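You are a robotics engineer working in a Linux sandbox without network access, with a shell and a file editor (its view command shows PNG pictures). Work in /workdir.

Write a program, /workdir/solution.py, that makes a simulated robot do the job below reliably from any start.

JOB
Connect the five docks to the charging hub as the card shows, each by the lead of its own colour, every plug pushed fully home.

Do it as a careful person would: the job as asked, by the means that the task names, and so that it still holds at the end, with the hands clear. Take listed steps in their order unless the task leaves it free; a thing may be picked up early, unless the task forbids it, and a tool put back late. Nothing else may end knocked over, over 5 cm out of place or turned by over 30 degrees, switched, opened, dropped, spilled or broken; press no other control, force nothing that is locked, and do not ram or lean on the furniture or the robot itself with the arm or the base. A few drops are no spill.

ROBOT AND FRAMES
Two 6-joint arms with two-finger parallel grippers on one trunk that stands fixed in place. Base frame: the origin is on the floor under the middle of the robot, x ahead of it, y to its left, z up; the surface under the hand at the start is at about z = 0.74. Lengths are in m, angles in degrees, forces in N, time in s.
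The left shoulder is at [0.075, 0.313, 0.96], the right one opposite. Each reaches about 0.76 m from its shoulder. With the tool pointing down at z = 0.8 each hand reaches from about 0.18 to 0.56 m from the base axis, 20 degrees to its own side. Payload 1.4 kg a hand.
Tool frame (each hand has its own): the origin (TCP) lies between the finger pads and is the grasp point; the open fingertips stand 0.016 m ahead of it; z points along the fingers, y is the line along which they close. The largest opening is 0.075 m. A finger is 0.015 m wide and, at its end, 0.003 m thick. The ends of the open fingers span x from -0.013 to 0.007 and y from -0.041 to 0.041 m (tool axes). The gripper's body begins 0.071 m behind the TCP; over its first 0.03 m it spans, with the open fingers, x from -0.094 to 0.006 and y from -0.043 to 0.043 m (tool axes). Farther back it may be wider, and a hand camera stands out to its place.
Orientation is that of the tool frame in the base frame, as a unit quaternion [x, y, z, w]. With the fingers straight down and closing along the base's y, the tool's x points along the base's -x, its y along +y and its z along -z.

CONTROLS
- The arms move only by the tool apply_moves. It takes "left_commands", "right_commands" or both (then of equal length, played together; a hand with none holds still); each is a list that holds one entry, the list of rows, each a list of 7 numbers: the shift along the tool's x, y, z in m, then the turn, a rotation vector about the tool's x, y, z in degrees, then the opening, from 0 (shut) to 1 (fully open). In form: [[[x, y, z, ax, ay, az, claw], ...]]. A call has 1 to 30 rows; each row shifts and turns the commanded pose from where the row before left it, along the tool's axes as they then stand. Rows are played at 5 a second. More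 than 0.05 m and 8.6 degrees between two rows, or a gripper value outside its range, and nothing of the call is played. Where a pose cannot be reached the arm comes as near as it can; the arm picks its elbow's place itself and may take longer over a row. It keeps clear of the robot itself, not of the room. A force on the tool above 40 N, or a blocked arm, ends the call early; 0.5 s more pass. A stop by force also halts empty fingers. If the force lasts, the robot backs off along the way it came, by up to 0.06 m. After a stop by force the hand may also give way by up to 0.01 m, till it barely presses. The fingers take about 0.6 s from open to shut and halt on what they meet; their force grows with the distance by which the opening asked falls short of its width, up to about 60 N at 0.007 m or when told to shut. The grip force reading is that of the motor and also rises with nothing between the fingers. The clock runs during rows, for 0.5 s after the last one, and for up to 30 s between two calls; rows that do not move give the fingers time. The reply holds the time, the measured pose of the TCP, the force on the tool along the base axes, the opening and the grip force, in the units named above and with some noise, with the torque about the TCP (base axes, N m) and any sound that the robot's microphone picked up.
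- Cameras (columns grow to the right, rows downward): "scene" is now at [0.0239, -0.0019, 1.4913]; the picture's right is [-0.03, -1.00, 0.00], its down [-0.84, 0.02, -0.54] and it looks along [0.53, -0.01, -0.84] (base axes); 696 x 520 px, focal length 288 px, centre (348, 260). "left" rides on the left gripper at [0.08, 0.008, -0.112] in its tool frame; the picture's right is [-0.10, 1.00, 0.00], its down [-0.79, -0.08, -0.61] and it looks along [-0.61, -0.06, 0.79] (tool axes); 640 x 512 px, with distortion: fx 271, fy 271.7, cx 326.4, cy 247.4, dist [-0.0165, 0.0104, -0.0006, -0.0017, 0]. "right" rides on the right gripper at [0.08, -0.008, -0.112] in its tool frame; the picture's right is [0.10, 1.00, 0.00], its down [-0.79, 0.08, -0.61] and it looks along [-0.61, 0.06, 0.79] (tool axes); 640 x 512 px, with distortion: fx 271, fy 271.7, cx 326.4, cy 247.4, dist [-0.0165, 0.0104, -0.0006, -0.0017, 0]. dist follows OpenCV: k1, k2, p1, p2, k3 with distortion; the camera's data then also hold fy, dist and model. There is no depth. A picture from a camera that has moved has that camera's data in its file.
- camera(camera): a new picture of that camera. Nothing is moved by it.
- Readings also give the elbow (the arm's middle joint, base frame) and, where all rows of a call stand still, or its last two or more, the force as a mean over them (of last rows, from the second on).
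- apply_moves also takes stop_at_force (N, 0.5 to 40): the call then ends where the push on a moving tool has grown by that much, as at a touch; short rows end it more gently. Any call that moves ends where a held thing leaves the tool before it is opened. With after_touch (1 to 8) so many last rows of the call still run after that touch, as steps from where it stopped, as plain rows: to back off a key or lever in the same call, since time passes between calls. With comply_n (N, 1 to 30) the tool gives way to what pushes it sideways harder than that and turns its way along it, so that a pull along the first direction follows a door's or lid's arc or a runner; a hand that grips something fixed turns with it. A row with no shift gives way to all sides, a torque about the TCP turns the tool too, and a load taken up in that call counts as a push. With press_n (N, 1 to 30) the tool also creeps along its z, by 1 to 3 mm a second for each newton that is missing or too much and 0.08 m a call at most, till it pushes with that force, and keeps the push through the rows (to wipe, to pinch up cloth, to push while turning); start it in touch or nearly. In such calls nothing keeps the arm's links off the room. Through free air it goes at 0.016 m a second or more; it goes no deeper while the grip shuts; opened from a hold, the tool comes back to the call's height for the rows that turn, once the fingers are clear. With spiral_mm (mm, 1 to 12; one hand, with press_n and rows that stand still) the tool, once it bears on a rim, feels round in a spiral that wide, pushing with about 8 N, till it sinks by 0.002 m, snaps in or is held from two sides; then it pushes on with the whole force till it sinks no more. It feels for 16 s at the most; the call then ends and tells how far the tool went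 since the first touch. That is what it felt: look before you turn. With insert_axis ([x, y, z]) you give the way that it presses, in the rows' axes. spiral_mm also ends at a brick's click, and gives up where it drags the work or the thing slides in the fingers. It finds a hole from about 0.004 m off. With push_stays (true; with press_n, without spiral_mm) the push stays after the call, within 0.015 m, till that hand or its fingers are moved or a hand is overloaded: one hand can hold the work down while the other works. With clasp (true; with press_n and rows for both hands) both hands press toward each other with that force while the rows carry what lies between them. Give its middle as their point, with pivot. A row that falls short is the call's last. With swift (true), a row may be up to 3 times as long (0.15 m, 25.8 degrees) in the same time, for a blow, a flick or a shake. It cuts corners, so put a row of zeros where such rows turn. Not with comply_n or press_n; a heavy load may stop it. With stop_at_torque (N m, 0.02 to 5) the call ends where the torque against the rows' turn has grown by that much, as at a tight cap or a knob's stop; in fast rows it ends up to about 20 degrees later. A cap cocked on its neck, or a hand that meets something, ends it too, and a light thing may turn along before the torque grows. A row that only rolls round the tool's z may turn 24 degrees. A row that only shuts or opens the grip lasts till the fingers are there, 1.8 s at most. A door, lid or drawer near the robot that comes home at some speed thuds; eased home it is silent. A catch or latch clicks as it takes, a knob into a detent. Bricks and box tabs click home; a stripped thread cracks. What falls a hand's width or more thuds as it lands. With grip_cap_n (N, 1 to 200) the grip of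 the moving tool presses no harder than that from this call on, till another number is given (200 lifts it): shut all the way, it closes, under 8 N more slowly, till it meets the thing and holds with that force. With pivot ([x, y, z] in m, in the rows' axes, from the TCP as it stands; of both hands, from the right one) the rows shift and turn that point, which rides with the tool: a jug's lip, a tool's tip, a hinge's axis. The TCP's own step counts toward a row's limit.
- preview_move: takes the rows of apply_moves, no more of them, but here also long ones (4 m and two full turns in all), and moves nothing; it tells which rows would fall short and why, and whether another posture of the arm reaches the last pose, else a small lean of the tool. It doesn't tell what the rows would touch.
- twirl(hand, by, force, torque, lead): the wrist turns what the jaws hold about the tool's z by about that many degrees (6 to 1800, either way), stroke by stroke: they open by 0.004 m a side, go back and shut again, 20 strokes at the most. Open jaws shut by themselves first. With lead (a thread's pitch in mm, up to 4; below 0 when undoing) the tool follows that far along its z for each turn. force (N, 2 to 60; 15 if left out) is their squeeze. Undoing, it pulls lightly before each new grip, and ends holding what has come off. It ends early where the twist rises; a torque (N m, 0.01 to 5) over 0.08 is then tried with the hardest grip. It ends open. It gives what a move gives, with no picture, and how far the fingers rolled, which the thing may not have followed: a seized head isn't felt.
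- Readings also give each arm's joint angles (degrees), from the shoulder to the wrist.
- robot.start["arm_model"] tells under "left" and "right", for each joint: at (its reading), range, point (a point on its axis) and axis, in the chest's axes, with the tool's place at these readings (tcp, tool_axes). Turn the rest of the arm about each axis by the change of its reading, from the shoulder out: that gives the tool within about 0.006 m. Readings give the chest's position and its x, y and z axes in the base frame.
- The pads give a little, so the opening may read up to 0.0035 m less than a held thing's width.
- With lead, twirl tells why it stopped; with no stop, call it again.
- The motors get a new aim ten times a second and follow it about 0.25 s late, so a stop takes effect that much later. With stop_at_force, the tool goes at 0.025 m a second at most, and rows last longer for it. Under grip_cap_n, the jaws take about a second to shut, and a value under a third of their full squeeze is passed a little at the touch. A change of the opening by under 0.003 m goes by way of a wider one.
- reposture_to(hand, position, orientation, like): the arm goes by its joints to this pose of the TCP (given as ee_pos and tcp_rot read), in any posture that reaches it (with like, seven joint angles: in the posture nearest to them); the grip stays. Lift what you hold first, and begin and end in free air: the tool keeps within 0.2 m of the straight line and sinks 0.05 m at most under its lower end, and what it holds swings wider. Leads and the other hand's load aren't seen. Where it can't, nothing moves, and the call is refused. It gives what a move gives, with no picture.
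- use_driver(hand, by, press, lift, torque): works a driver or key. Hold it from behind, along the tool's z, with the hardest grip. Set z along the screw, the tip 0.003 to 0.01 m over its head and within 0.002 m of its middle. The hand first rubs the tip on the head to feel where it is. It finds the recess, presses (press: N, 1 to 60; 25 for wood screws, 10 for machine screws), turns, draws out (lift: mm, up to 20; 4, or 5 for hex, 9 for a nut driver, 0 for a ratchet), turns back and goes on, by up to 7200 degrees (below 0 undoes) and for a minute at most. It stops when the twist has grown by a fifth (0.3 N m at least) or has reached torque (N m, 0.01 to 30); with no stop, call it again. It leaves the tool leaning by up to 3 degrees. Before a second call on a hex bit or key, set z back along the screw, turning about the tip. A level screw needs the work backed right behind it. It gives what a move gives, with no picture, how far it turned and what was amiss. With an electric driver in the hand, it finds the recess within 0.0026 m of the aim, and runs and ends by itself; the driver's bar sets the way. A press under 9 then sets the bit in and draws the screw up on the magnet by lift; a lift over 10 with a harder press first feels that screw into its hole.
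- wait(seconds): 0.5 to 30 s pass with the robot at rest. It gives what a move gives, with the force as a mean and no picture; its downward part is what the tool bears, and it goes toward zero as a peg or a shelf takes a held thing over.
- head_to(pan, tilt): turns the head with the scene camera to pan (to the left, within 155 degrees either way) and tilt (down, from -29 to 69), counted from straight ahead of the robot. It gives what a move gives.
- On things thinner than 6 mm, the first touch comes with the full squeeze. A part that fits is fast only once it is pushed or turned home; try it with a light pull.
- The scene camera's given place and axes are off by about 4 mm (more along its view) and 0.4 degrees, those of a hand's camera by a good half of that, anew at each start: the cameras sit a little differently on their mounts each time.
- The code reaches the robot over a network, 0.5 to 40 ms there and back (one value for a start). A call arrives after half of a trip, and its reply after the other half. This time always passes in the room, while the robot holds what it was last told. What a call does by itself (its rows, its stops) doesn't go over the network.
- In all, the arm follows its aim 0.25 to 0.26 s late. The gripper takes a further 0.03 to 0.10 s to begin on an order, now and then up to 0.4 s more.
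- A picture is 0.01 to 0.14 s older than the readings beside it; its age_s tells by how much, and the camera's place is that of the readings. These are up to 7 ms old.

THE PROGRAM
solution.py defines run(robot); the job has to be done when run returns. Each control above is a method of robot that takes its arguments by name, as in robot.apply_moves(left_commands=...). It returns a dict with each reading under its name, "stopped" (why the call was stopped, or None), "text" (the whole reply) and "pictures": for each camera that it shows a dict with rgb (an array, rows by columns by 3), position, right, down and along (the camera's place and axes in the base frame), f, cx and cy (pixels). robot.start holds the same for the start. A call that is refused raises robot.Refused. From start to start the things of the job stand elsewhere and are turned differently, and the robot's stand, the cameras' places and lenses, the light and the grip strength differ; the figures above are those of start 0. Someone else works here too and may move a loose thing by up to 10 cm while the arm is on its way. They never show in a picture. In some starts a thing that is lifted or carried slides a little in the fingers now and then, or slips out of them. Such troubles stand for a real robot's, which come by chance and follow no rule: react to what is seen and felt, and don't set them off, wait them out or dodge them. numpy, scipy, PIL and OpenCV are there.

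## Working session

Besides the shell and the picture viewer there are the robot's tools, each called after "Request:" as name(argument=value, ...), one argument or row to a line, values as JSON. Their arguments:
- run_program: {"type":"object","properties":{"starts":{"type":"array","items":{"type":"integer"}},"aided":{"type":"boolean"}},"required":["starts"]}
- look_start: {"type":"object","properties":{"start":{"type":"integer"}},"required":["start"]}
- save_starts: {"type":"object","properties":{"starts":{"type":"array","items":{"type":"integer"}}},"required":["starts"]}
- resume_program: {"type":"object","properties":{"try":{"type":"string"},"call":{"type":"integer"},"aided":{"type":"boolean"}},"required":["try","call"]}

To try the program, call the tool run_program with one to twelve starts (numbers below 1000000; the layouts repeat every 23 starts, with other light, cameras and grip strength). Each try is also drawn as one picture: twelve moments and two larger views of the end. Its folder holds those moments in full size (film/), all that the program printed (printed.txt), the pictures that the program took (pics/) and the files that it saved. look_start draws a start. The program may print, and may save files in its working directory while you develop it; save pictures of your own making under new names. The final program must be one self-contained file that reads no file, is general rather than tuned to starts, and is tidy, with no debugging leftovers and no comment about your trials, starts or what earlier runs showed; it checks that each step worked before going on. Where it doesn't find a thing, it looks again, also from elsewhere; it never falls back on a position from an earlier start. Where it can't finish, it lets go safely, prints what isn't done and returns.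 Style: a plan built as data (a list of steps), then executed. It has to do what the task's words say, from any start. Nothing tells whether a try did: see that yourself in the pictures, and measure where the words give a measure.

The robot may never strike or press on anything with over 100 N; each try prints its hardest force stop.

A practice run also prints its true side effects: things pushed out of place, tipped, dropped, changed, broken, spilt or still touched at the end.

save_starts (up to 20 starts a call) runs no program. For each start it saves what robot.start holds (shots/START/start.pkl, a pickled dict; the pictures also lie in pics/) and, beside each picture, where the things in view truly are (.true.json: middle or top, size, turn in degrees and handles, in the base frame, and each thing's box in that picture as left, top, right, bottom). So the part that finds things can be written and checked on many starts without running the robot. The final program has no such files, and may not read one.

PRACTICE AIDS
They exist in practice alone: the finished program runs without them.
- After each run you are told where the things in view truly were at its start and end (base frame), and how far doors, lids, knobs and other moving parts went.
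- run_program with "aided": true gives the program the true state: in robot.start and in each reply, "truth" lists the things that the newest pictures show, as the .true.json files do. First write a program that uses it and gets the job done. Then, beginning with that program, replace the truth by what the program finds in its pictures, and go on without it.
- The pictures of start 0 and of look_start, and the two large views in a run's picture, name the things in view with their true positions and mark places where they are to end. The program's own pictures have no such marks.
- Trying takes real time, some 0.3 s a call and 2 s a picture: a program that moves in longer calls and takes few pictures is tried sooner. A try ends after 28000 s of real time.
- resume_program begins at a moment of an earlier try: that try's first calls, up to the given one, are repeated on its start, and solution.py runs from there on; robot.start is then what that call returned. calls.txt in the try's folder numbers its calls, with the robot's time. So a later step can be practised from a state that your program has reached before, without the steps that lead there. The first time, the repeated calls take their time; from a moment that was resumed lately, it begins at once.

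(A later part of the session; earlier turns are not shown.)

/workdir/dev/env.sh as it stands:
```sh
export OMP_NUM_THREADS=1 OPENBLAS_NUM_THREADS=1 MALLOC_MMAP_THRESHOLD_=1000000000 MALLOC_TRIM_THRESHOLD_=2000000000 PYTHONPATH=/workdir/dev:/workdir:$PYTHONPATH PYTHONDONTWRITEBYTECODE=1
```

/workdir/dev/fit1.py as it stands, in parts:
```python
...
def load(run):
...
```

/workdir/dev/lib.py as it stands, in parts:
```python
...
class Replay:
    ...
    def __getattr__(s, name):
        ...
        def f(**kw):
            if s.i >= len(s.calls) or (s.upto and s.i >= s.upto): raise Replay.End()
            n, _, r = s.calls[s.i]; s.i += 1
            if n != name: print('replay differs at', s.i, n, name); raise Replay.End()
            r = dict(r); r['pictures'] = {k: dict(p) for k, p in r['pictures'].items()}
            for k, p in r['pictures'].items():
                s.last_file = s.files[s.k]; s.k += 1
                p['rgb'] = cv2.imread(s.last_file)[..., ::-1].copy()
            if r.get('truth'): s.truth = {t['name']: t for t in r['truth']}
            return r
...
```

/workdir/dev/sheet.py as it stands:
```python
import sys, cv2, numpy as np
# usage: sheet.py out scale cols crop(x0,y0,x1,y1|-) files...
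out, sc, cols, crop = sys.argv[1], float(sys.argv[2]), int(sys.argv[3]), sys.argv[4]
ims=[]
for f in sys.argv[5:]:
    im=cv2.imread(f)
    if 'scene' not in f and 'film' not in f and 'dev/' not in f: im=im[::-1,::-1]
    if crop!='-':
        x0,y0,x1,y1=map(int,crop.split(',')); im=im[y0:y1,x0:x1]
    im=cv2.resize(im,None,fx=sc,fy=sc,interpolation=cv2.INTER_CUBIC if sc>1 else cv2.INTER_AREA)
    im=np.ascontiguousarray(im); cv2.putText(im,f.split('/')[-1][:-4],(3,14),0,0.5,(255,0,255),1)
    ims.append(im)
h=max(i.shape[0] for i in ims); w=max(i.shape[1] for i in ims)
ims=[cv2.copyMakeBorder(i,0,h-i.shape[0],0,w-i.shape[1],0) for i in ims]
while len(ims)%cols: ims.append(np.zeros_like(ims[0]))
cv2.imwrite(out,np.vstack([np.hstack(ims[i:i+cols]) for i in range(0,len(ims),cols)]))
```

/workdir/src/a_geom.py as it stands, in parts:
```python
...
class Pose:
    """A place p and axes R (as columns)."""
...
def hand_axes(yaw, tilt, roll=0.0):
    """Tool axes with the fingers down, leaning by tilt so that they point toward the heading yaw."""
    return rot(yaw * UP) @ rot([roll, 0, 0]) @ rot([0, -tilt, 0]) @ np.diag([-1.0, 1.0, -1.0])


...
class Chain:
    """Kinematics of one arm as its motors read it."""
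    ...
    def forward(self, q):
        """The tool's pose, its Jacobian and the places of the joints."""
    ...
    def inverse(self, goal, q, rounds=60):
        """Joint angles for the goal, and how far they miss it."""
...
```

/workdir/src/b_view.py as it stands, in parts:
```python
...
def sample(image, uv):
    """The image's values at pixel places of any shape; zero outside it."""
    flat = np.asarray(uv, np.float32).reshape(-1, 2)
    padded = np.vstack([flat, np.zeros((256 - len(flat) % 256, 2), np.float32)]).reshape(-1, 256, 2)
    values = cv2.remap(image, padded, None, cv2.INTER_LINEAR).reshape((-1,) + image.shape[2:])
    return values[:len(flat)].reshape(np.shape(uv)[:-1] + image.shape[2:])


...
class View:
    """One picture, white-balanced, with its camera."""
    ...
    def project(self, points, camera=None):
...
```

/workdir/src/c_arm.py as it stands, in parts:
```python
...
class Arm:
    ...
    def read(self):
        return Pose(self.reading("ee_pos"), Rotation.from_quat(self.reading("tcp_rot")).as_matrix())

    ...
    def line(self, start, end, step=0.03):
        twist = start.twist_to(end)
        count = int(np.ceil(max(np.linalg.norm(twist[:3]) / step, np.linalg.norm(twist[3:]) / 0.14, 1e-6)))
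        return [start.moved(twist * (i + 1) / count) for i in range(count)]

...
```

View /workdir/dev/v.png

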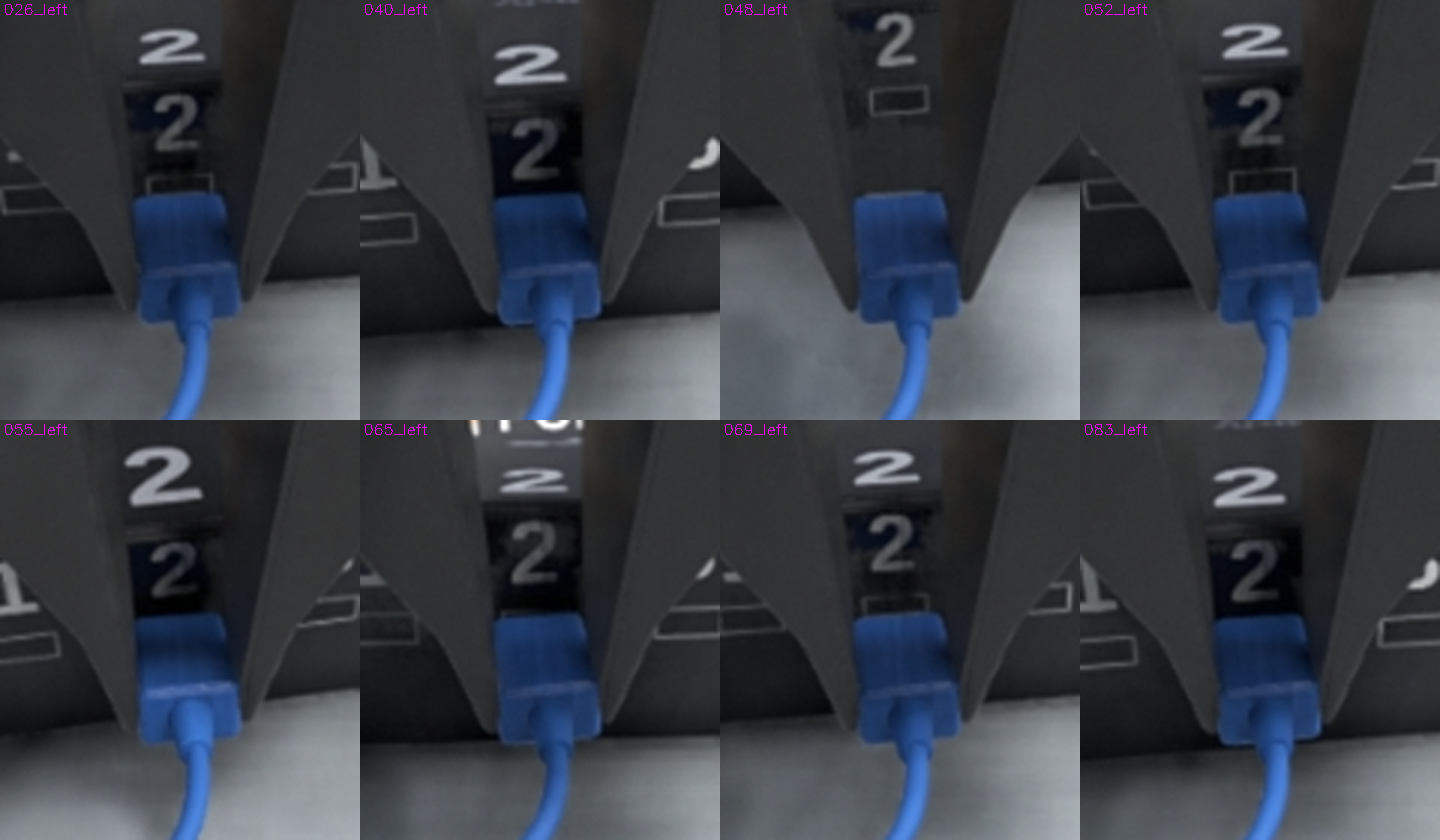

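```bash
cd /workdir; . dev/env.sh; cat > dev/u5.py <<'EOF'
from lib import *
exec(open('src/a_geom.py').read()); exec(open('src/b_view.py').read())
st=pickle.load(open('shots/0/start.pkl','rb'))
ch=Chain(st['arm_model']['left'],Pose(st['chest position'],np.array(st['chest axes']).T))
print(np.degrees(ch.limits)); 
q0=np.radians([0,40,90,30,90,0])
t,j,pts=ch.forward(np.radians([0,0,90,0,90,0])); print(pts,t.p)
for tilt in (0,10,20,30,40,45,50):
    best=[]; q=q0
    for x in np.arange(0.15,0.85,0.005):
        qq,m=ch.inverse(Pose([x,0.313,0.757],hand_axes(0,np.radians(tilt))),q,200)
        if m<0.0005: best.append(x); q=qq
    print(tilt,'radial from',min(best)-0.075,'to',max(best)-0.075,np.degrees(q))
EOF
python dev/u5.py; python - <<'EOF'
import json,glob,numpy as np
for s in range(23):
    T={}
    for f in glob.glob(f'/workdir/shots/{s}/pics/*.true.json'):
        d=json.load(open(f)); 
        for t in (d if isinstance(d,list) else d['things']): T[t['name']]=t
    o=[]
    for c in ('blue','red','yellow','orange','green'):
        for k in ('hub','dock'):
            t=T.get(f'{c} {k} plug')
            if t is None: o.append(' ?  '+' '*11); continue
            x,y,_=t['centre']; sh=0.313*np.sign(y)
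            o.append('%.2f,%5.2f,%4d'%(x,y,(t['yaw']+90+180)%360-180)+('*' if t.get('tilt',90) not in (89,90,91) else ' '))
    print('%2d'%s,'|'.join(o))
EOF
```

```text
[[-148.  173.]
 [ -88.  118.]
 [   2.  175.]
 [ -88.   88.]
 [   2.  178.]
 [-118.  118.]]
[[0.0602 0.3001 0.9192]
 [0.0802 0.3001 0.9601]
 [0.0801 0.3001 1.2241]
 [0.3251 0.3    1.2842]
 [0.3992 0.3001 1.3237]
 [0.4344 0.3    1.2842]] [0.5654 0.3001 1.2402]
0 radial from 0.075 to 0.47500000000000037 [-1.3892 82.423  20.8283 76.7583 89.9981 -1.3813]
10 radial from 0.08 to 0.5150000000000005 [-1.3627 79.3102 26.2519 64.4502 89.7629 -1.3342]
20 radial from 0.12500000000000006 to 0.5600000000000005 [-1.3263 82.7399 20.0569 57.2177 89.5474 -1.239 ]
30 radial from 0.1700000000000001 to 0.6000000000000005 [-1.3021 81.3223 25.3874 43.3063 89.3513 -1.1209]
40 radial from 0.21000000000000013 to 0.6400000000000006 [-1.2757 84.0645 23.8312 32.1208 89.1836 -0.9714]
45 radial from 0.23000000000000015 to 0.6600000000000006 [-1.2612 89.0326 16.2453 29.7386 89.1123 -0.8865]
50 radial from 0.24500000000000016 to 0.6750000000000006 [-1.2562 86.8761 23.5942 19.5461 89.0423 -0.8027]
 0 0.53, 0.37, -86 |0.62, 0.37, -86 |0.69, 0.30, -78 |0.77, 0.32, -78 |0.34, 0.27, -92 |0.42, 0.26, -92 |0.54,-0.33, 101 |0.62,-0.32, 101 |0.34,-0.32, 115 |0.42,-0.29, 115 
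 1 0.36, 0.23, -95 |0.45, 0.22, -95 |0.62, 0.32, -76 |0.70, 0.34, -76 |0.32, 0.22, -92 |0.40, 0.22, -99 |0.63,-0.34,  55 |0.70,-0.39,  55 |0.40,-0.42,  93 |0.48,-0.41,  93 
 2 0.51, 0.25, -92 |0.59, 0.25, -92 |0.70, 0.16, -94 | ?             |0.39, 0.28, -84 |0.47, 0.29, -84 |0.58,-0.50, 113 |0.66,-0.47, 113 |0.39,-0.42, 110 |0.46,-0.39, 110 
 3 0.45, 0.34,-105 |0.53, 0.32,-105 | ?             |0.67, 0.28,-107 |0.31, 0.31, -88 |0.39, 0.32, -88 |0.55,-0.39,  61 |0.62,-0.43,  61 |0.33,-0.38,  67 |0.41,-0.41,  67 
 4 0.33, 0.19, -68 |0.41, 0.23, -68 |0.69, 0.29, -81 |0.78, 0.31, -81 |0.37, 0.25, -81 |0.45, 0.27, -81 |0.55,-0.40,  84 |0.63,-0.41,  84 |0.36,-0.39, 100 |0.44,-0.37, 100 
 5 0.45, 0.36,-104 |0.53, 0.34,-104 | ?             | ?             |0.32, 0.17,-102 |0.40, 0.15,-102 |0.55,-0.42,  80 |0.63,-0.45,  64 |0.39,-0.39, 121 |0.46,-0.35, 121 
 6 0.44, 0.34, -87 |0.53, 0.35, -87 |0.59, 0.34, -78 |0.68, 0.36, -78 |0.33, 0.27, -79 |0.41, 0.29, -79 |0.45,-0.39,  70 |0.53,-0.42,  70 |0.36,-0.29,  62 |0.43,-0.33,  62 
 7 0.45, 0.35, -59 |0.52, 0.39, -59 |0.56, 0.31, -98 |0.64, 0.30, -98 |0.31, 0.22, -75 |0.39, 0.24, -75 |0.46,-0.39,  95 |0.55,-0.39,  95 |0.34,-0.32, 114 |0.42,-0.28, 114 
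 8 0.33, 0.21, -78 |0.41, 0.23, -78 |0.65, 0.33, -82 | ?             |0.39, 0.31, -90 |0.47, 0.31, -89 |0.67,-0.25,  74 |0.75,-0.28,  74 |0.35,-0.33,  72 |0.43,-0.35,  72 
 9 0.45, 0.26, -92 |0.53, 0.26, -92 |0.61, 0.29, -72 |0.69, 0.32, -72 |0.32, 0.23,-102 |0.40, 0.21,-102 |0.57,-0.44,  84 |0.65,-0.45,  84 |0.34,-0.33,  52 |0.40,-0.38,  52 
10 0.36, 0.21, -84 |0.45, 0.22, -84 |0.64, 0.36, -98 |0.73, 0.35, -98 |0.36, 0.29, -80 |0.44, 0.31, -80 |0.52,-0.41, 113 |0.60,-0.38, 113 |0.39,-0.44, 124 |0.46,-0.39, 124 
11 0.37, 0.23, -88 |0.46, 0.23, -88 |0.59, 0.26, -89 |0.68, 0.27, -89 |0.33, 0.19, -92 |0.41, 0.19, -92 |0.51,-0.48,  93 |0.59,-0.47,  93 |0.34,-0.34, 126 |0.41,-0.28, 126 
12 0.45, 0.27, -96 |0.54, 0.27, -94 |0.50, 0.28, -96 |0.58, 0.27, -96 |0.34, 0.17, -76 |0.43, 0.20, -76 |0.55,-0.43,  86 |0.64,-0.43,  86 |0.37,-0.40,  70 |0.45,-0.42,  70 
13 0.37, 0.20, -79 |0.45, 0.21, -79 |0.61, 0.30,-112 | ?             |0.33, 0.33,-107 |0.41, 0.31,-107 |0.51,-0.37,  86 |0.59,-0.38,  86 |0.34,-0.33,  79 |0.42,-0.34,  79 
14 0.32, 0.19, -84 |0.40, 0.20, -84 |0.64, 0.29, -92 |0.73, 0.29, -92 |0.34, 0.25, -65 |0.41, 0.29, -65 | ?             | ?             |0.32,-0.33,  81 |0.41,-0.34,  81 
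15 0.44, 0.39, -94 |0.52, 0.38, -94 |0.64, 0.36,-100 |0.72, 0.34,-100 |0.31, 0.28,-101 |0.40, 0.26,-101 |0.60,-0.35, 101 | ?             |0.36,-0.24,  55 |0.43,-0.29,  55 
16 0.43, 0.36, -95 |0.52, 0.35, -95 |0.60, 0.34, -81 |0.68, 0.35, -81 |0.33, 0.19,-105 |0.41, 0.17,-105 |0.53,-0.37,  87 |0.61,-0.38,  87 |0.34,-0.32,  65 |0.41,-0.35,  65 
17 0.32, 0.17, -96 |0.41, 0.16, -96 |0.59, 0.25,-120 | ?             |0.31, 0.27,-101 |0.40, 0.25,-101 |0.51,-0.42,  77 |0.59,-0.44,  77 |0.41,-0.47,  87 |0.49,-0.48,  87 
18 0.45, 0.23, -98 |0.53, 0.22, -98 |0.61, 0.23, -89 |0.70, 0.23, -89 |0.37, 0.09,-121 |0.44, 0.05,-121 |0.54,-0.53, 105 |0.63,-0.51, 105 |0.40,-0.45,  79 |0.48,-0.47,  79 
19 0.44, 0.37,-104 |0.52, 0.35,-104 |0.62, 0.35,-113 |0.70, 0.31,-113 |0.39, 0.34,-107 |0.47, 0.31,-107 |0.55,-0.41,  75 |0.63,-0.43,  75 |0.37,-0.34,  57 |0.44,-0.38,  57 
20 0.43, 0.44, -87 |0.52, 0.45, -87 |0.57, 0.45, -94 |0.65, 0.45, -94 |0.33, 0.34, -93 |0.41, 0.33, -93 |0.64,-0.17, 108 |0.72,-0.15, 108 |0.33,-0.24,  62 |0.40,-0.28,  62 
21 0.45, 0.36, -94 |0.53, 0.36, -94 |0.59, 0.37,-103 |0.67, 0.36,-103 |0.39, 0.32,-118 |0.47, 0.28,-118 |0.57,-0.38,  98 |0.65,-0.37,  98 |0.34,-0.32, 112 |0.42,-0.29, 112 
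22 0.43, 0.44, -99 |0.51, 0.43, -99 |0.69, 0.30, -83 | ?             |0.32, 0.29,-103 |0.40, 0.27,-103 |0.46,-0.27,  84 |0.55,-0.28,  84 |0.34,-0.17, 104 |0.42,-0.15, 104 
```

```bash
cd /workdir; . dev/env.sh; cat > dev/u6.py <<'EOF'
from lib import *
exec(open('src/a_geom.py').read()); exec(open('src/b_view.py').read())
import sys
res=0.0025
xs=np.arange(0.90,0.24,-res); ys=np.arange(0.68,-0.68,-res)
G=np.stack(np.meshgrid(xs,ys,indexing='ij')+[np.full((len(xs),len(ys)),0.743)],-1) if False else np.stack([*np.meshgrid(xs,ys,indexing='ij'),np.full((len(xs),len(ys)),0.743)],-1)
ims=[]
for s in map(int,sys.argv[1:]):
    st=pickle.load(open(f'shots/{s}/start.pkl','rb'))
    v=View(st['pictures']['scene'])
    im=np.clip(sample(v.image,v.project(G))*1.15,0,255).astype(np.uint8).copy()
    for sg in (1,-1):
        for r in (0.515,0.60):
            cv2.circle(im,(int((0.68-sg*0.3)/res),int((0.90-0.06)/res)),int((r+0.015)/res),(255,0,255),1)
    cv2.putText(im,str(s),(3,20),0,0.7,(255,0,255),2); ims.append(im)
while len(ims)%3: ims.append(0*ims[0])
cv2.imwrite('dev/v.png',np.vstack([np.hstack(ims[i:i+3]) for i in range(0,len(ims),3)])[...,::-1])
EOF
python dev/u6.py 0 1 2 3 4 5 6 7 8 9 10 11
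```

```text
(no output)
```

View /workdir/dev/v.png

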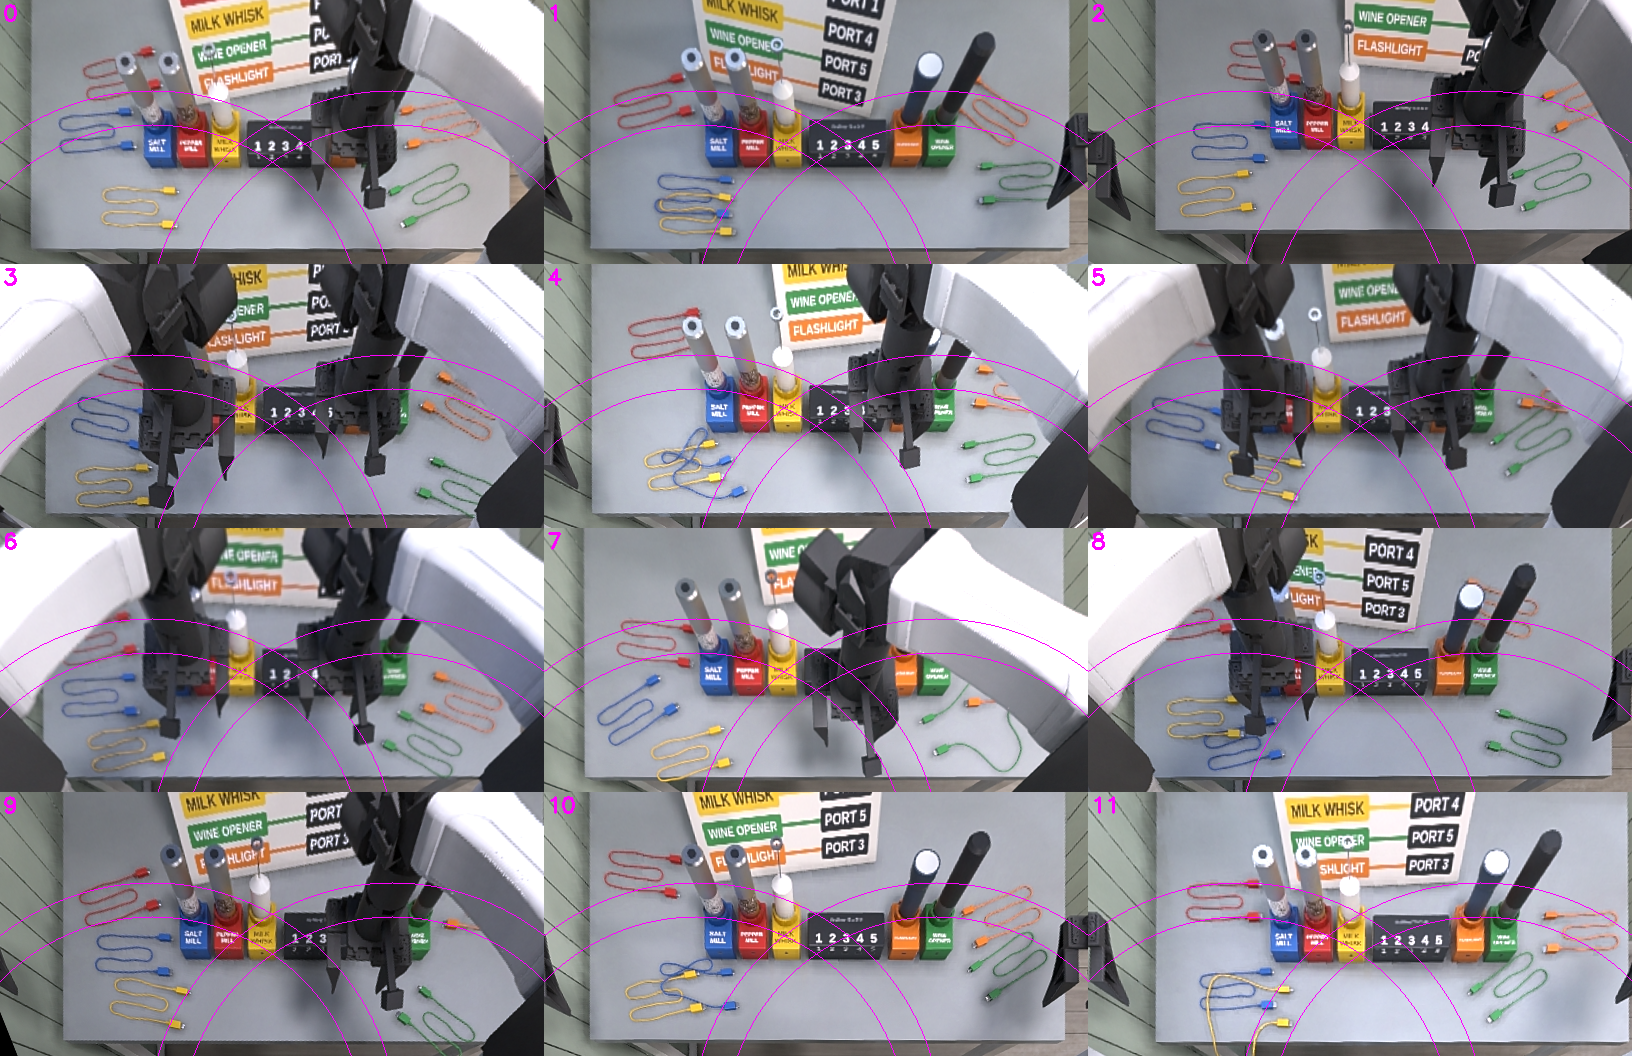

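```bash
cd /workdir; . dev/env.sh; python dev/sheet.py dev/v.png 1 2 - shots/18/pics/000_scene.png shots/17/pics/000_scene.png runs/008_start10/pics/004_scene.png shots/20/pics/000_scene.png; python - <<'EOF'
import pickle
for s in range(23):
    st=pickle.load(open(f'/workdir/shots/{s}/start.pkl','rb')); print(s,st['left_ee_pos'],st['right_ee_pos'],st['left_elbow'])
EOF
```

```text
0 [0.2347, 0.4936, 1.027] [0.3137, -0.113, 0.9771] [0.0944, 0.3324, 1.2242]
1 [0.2529, 0.4774, 0.974] [0.2717, -0.4494, 0.9751] [0.0975, 0.326, 1.2203]
2 [0.2673, 0.4559, 0.9725] [0.294, -0.1575, 1.0277] [0.102, 0.3241, 1.2247]
3 [0.248, 0.11, 1.0256] [0.3072, -0.1308, 0.9773] [0.0994, 0.2647, 1.2243]
4 [0.252, 0.4767, 0.9723] [0.3133, -0.1108, 0.978] [0.0974, 0.3263, 1.2257]
5 [0.3044, 0.1329, 0.9772] [0.3115, -0.1152, 0.9775] [0.129, 0.2575, 1.2137]
6 [0.3108, 0.1296, 0.9784] [0.312, -0.1126, 0.9775] [0.1326, 0.2597, 1.2149]
7 [0.2514, 0.4737, 1.0225] [0.2642, -0.0692, 0.9775] [0.0934, 0.3232, 1.2243]
8 [0.3061, 0.1273, 0.9786] [0.2717, -0.4482, 0.9748] [0.1351, 0.2604, 1.2138]
9 [0.269, 0.4544, 1.0157] [0.2981, -0.147, 0.9766] [0.0979, 0.3203, 1.2233]
10 [0.2536, 0.4769, 0.9732] [0.2704, -0.449, 0.9743] [0.0954, 0.3237, 1.2215]
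11 [0.2684, 0.455, 0.9747] [0.2576, -0.471, 1.0042] [0.1011, 0.3248, 1.2225]
12 [0.268, 0.454, 0.9746] [0.2959, -0.1507, 0.9772] [0.0997, 0.3247, 1.2221]
13 [0.2531, 0.473, 1.0275] [0.2569, -0.0877, 1.016] [0.098, 0.3248, 1.2255]
14 [0.3424, 0.2011, 0.9776] [0.2657, -0.0711, 0.9769] [0.1425, 0.2705, 1.2171]
15 [0.2344, 0.4928, 1.0193] [0.2664, -0.0533, 1.0017] [0.092, 0.3248, 1.2232]
16 [0.3102, 0.1233, 0.9772] [0.3162, -0.0995, 0.9779] [0.1373, 0.2533, 1.2142]
17 [0.2687, 0.4549, 1.0167] [0.301, -0.1447, 1.0114] [0.0989, 0.3239, 1.2223]
18 [0.2808, 0.4325, 1.013] [0.2412, -0.4883, 0.9751] [0.1017, 0.3218, 1.222]
19 [0.2538, 0.4769, 0.9737] [0.3039, -0.1322, 0.9775] [0.0941, 0.3258, 1.2231]
20 [0.2166, 0.511, 1.025] [0.2945, -0.4053, 0.9738] [0.0902, 0.3284, 1.2212]
21 [0.2544, 0.4776, 0.9745] [0.2741, -0.4508, 1.0234] [0.0973, 0.3294, 1.2254]
22 [0.2804, 0.1824, 0.9993] [0.27, -0.0137, 0.978] [0.0936, 0.2846, 1.2244]
```

View /workdir/dev/v.png

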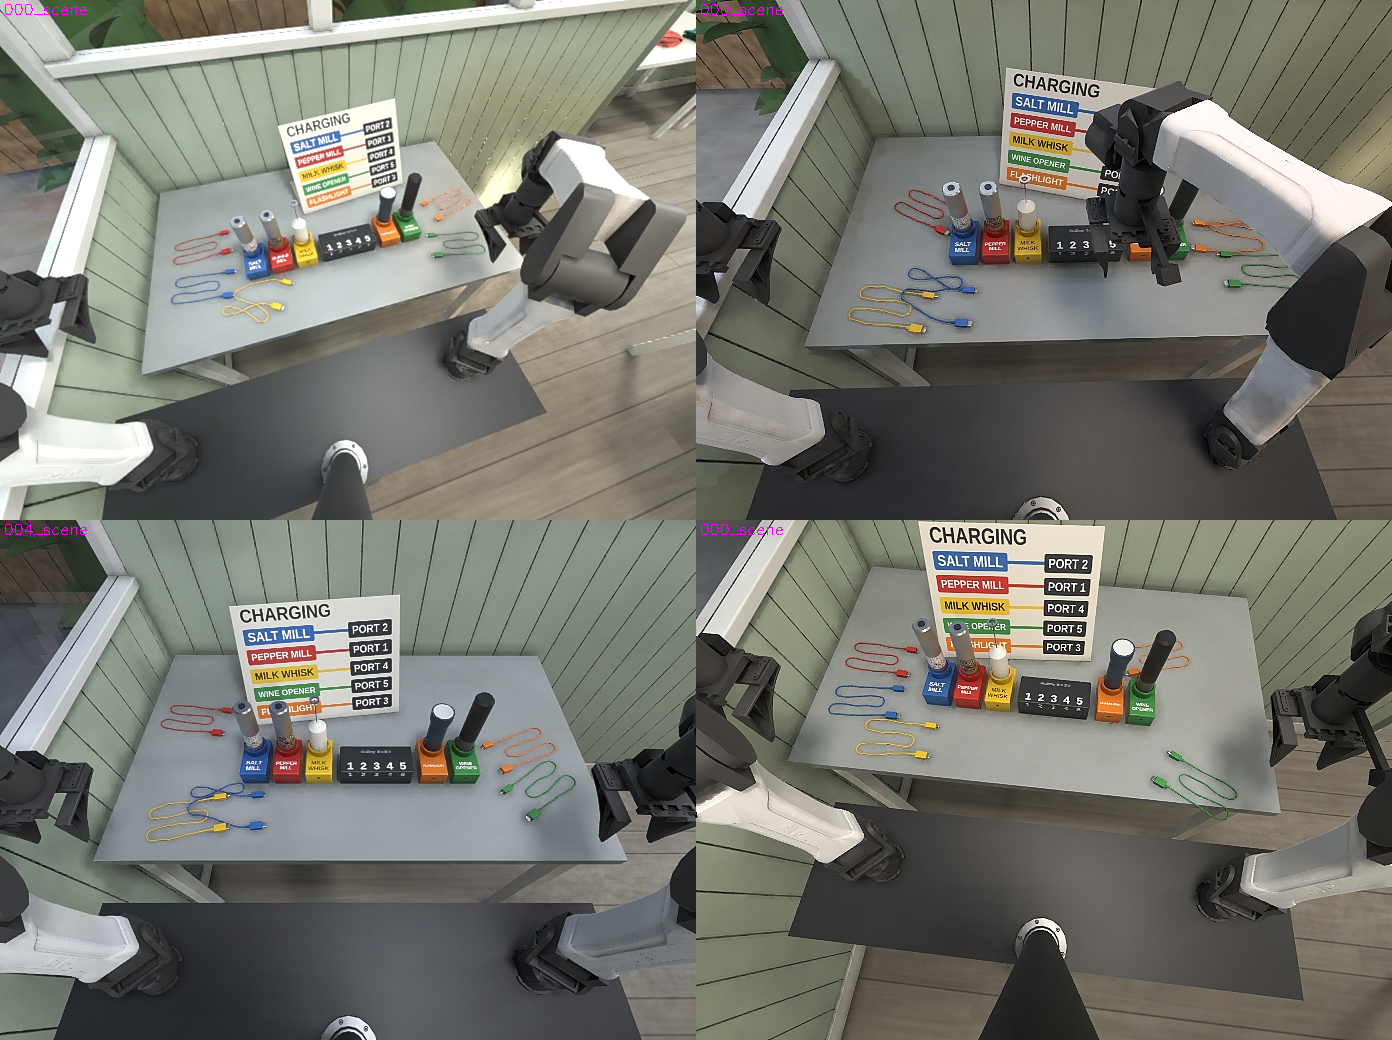

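```bash
cd /workdir; . dev/env.sh; cat > dev/u7.py <<'EOF'
from lib import *
exec(open('src/a_geom.py').read()); exec(open('src/b_view.py').read())
ims=[]
for s,sy in ((18,-0.17),(20,0.03),(17,-0.07)):
    st=pickle.load(open(f'shots/{s}/start.pkl','rb')); v=View(st['pictures']['scene'])
    # cross-section plane x=0.75 (base): image of the plane, rays tell the line on which an edge along x lies
    res=0.002; ys=np.arange(0.95,0.45,-res); zs=np.arange(1.15,0.65,-res)
    Z,Y=np.meshgrid(zs,ys,indexing='ij'); G=np.stack([np.full_like(Y,0.72),Y+sy,Z],-1)
    im=np.clip(sample(v.image,v.project(G)),0,255).astype(np.uint8); im=cv2.resize(im,None,fx=2,fy=2)
    for y in np.arange(0.5,0.95,0.05): u=int((0.95-y)/res*2); cv2.line(im,(u,0),(u,8),(255,0,0),1); cv2.putText(im,'%.2f'%y,(u-14,20),0,0.35,(255,0,0))
    for z in np.arange(0.7,1.15,0.05): w=int((1.15-z)/res*2); cv2.line(im,(0,w),(8,w),(255,0,0),1); cv2.putText(im,'%.2f'%z,(10,w+4),0,0.35,(255,0,0))
    ims.append(im); print(s,v.camera.p-[0,sy,0])
cv2.imwrite('dev/v.png',np.hstack(ims)[...,::-1])
EOF
python dev/u7.py
```

```text
18 [0.0204 0.1502 1.4907]
20 [ 0.01   -0.0239  1.479 ]
17 [0.0236 0.0683 1.4909]
```

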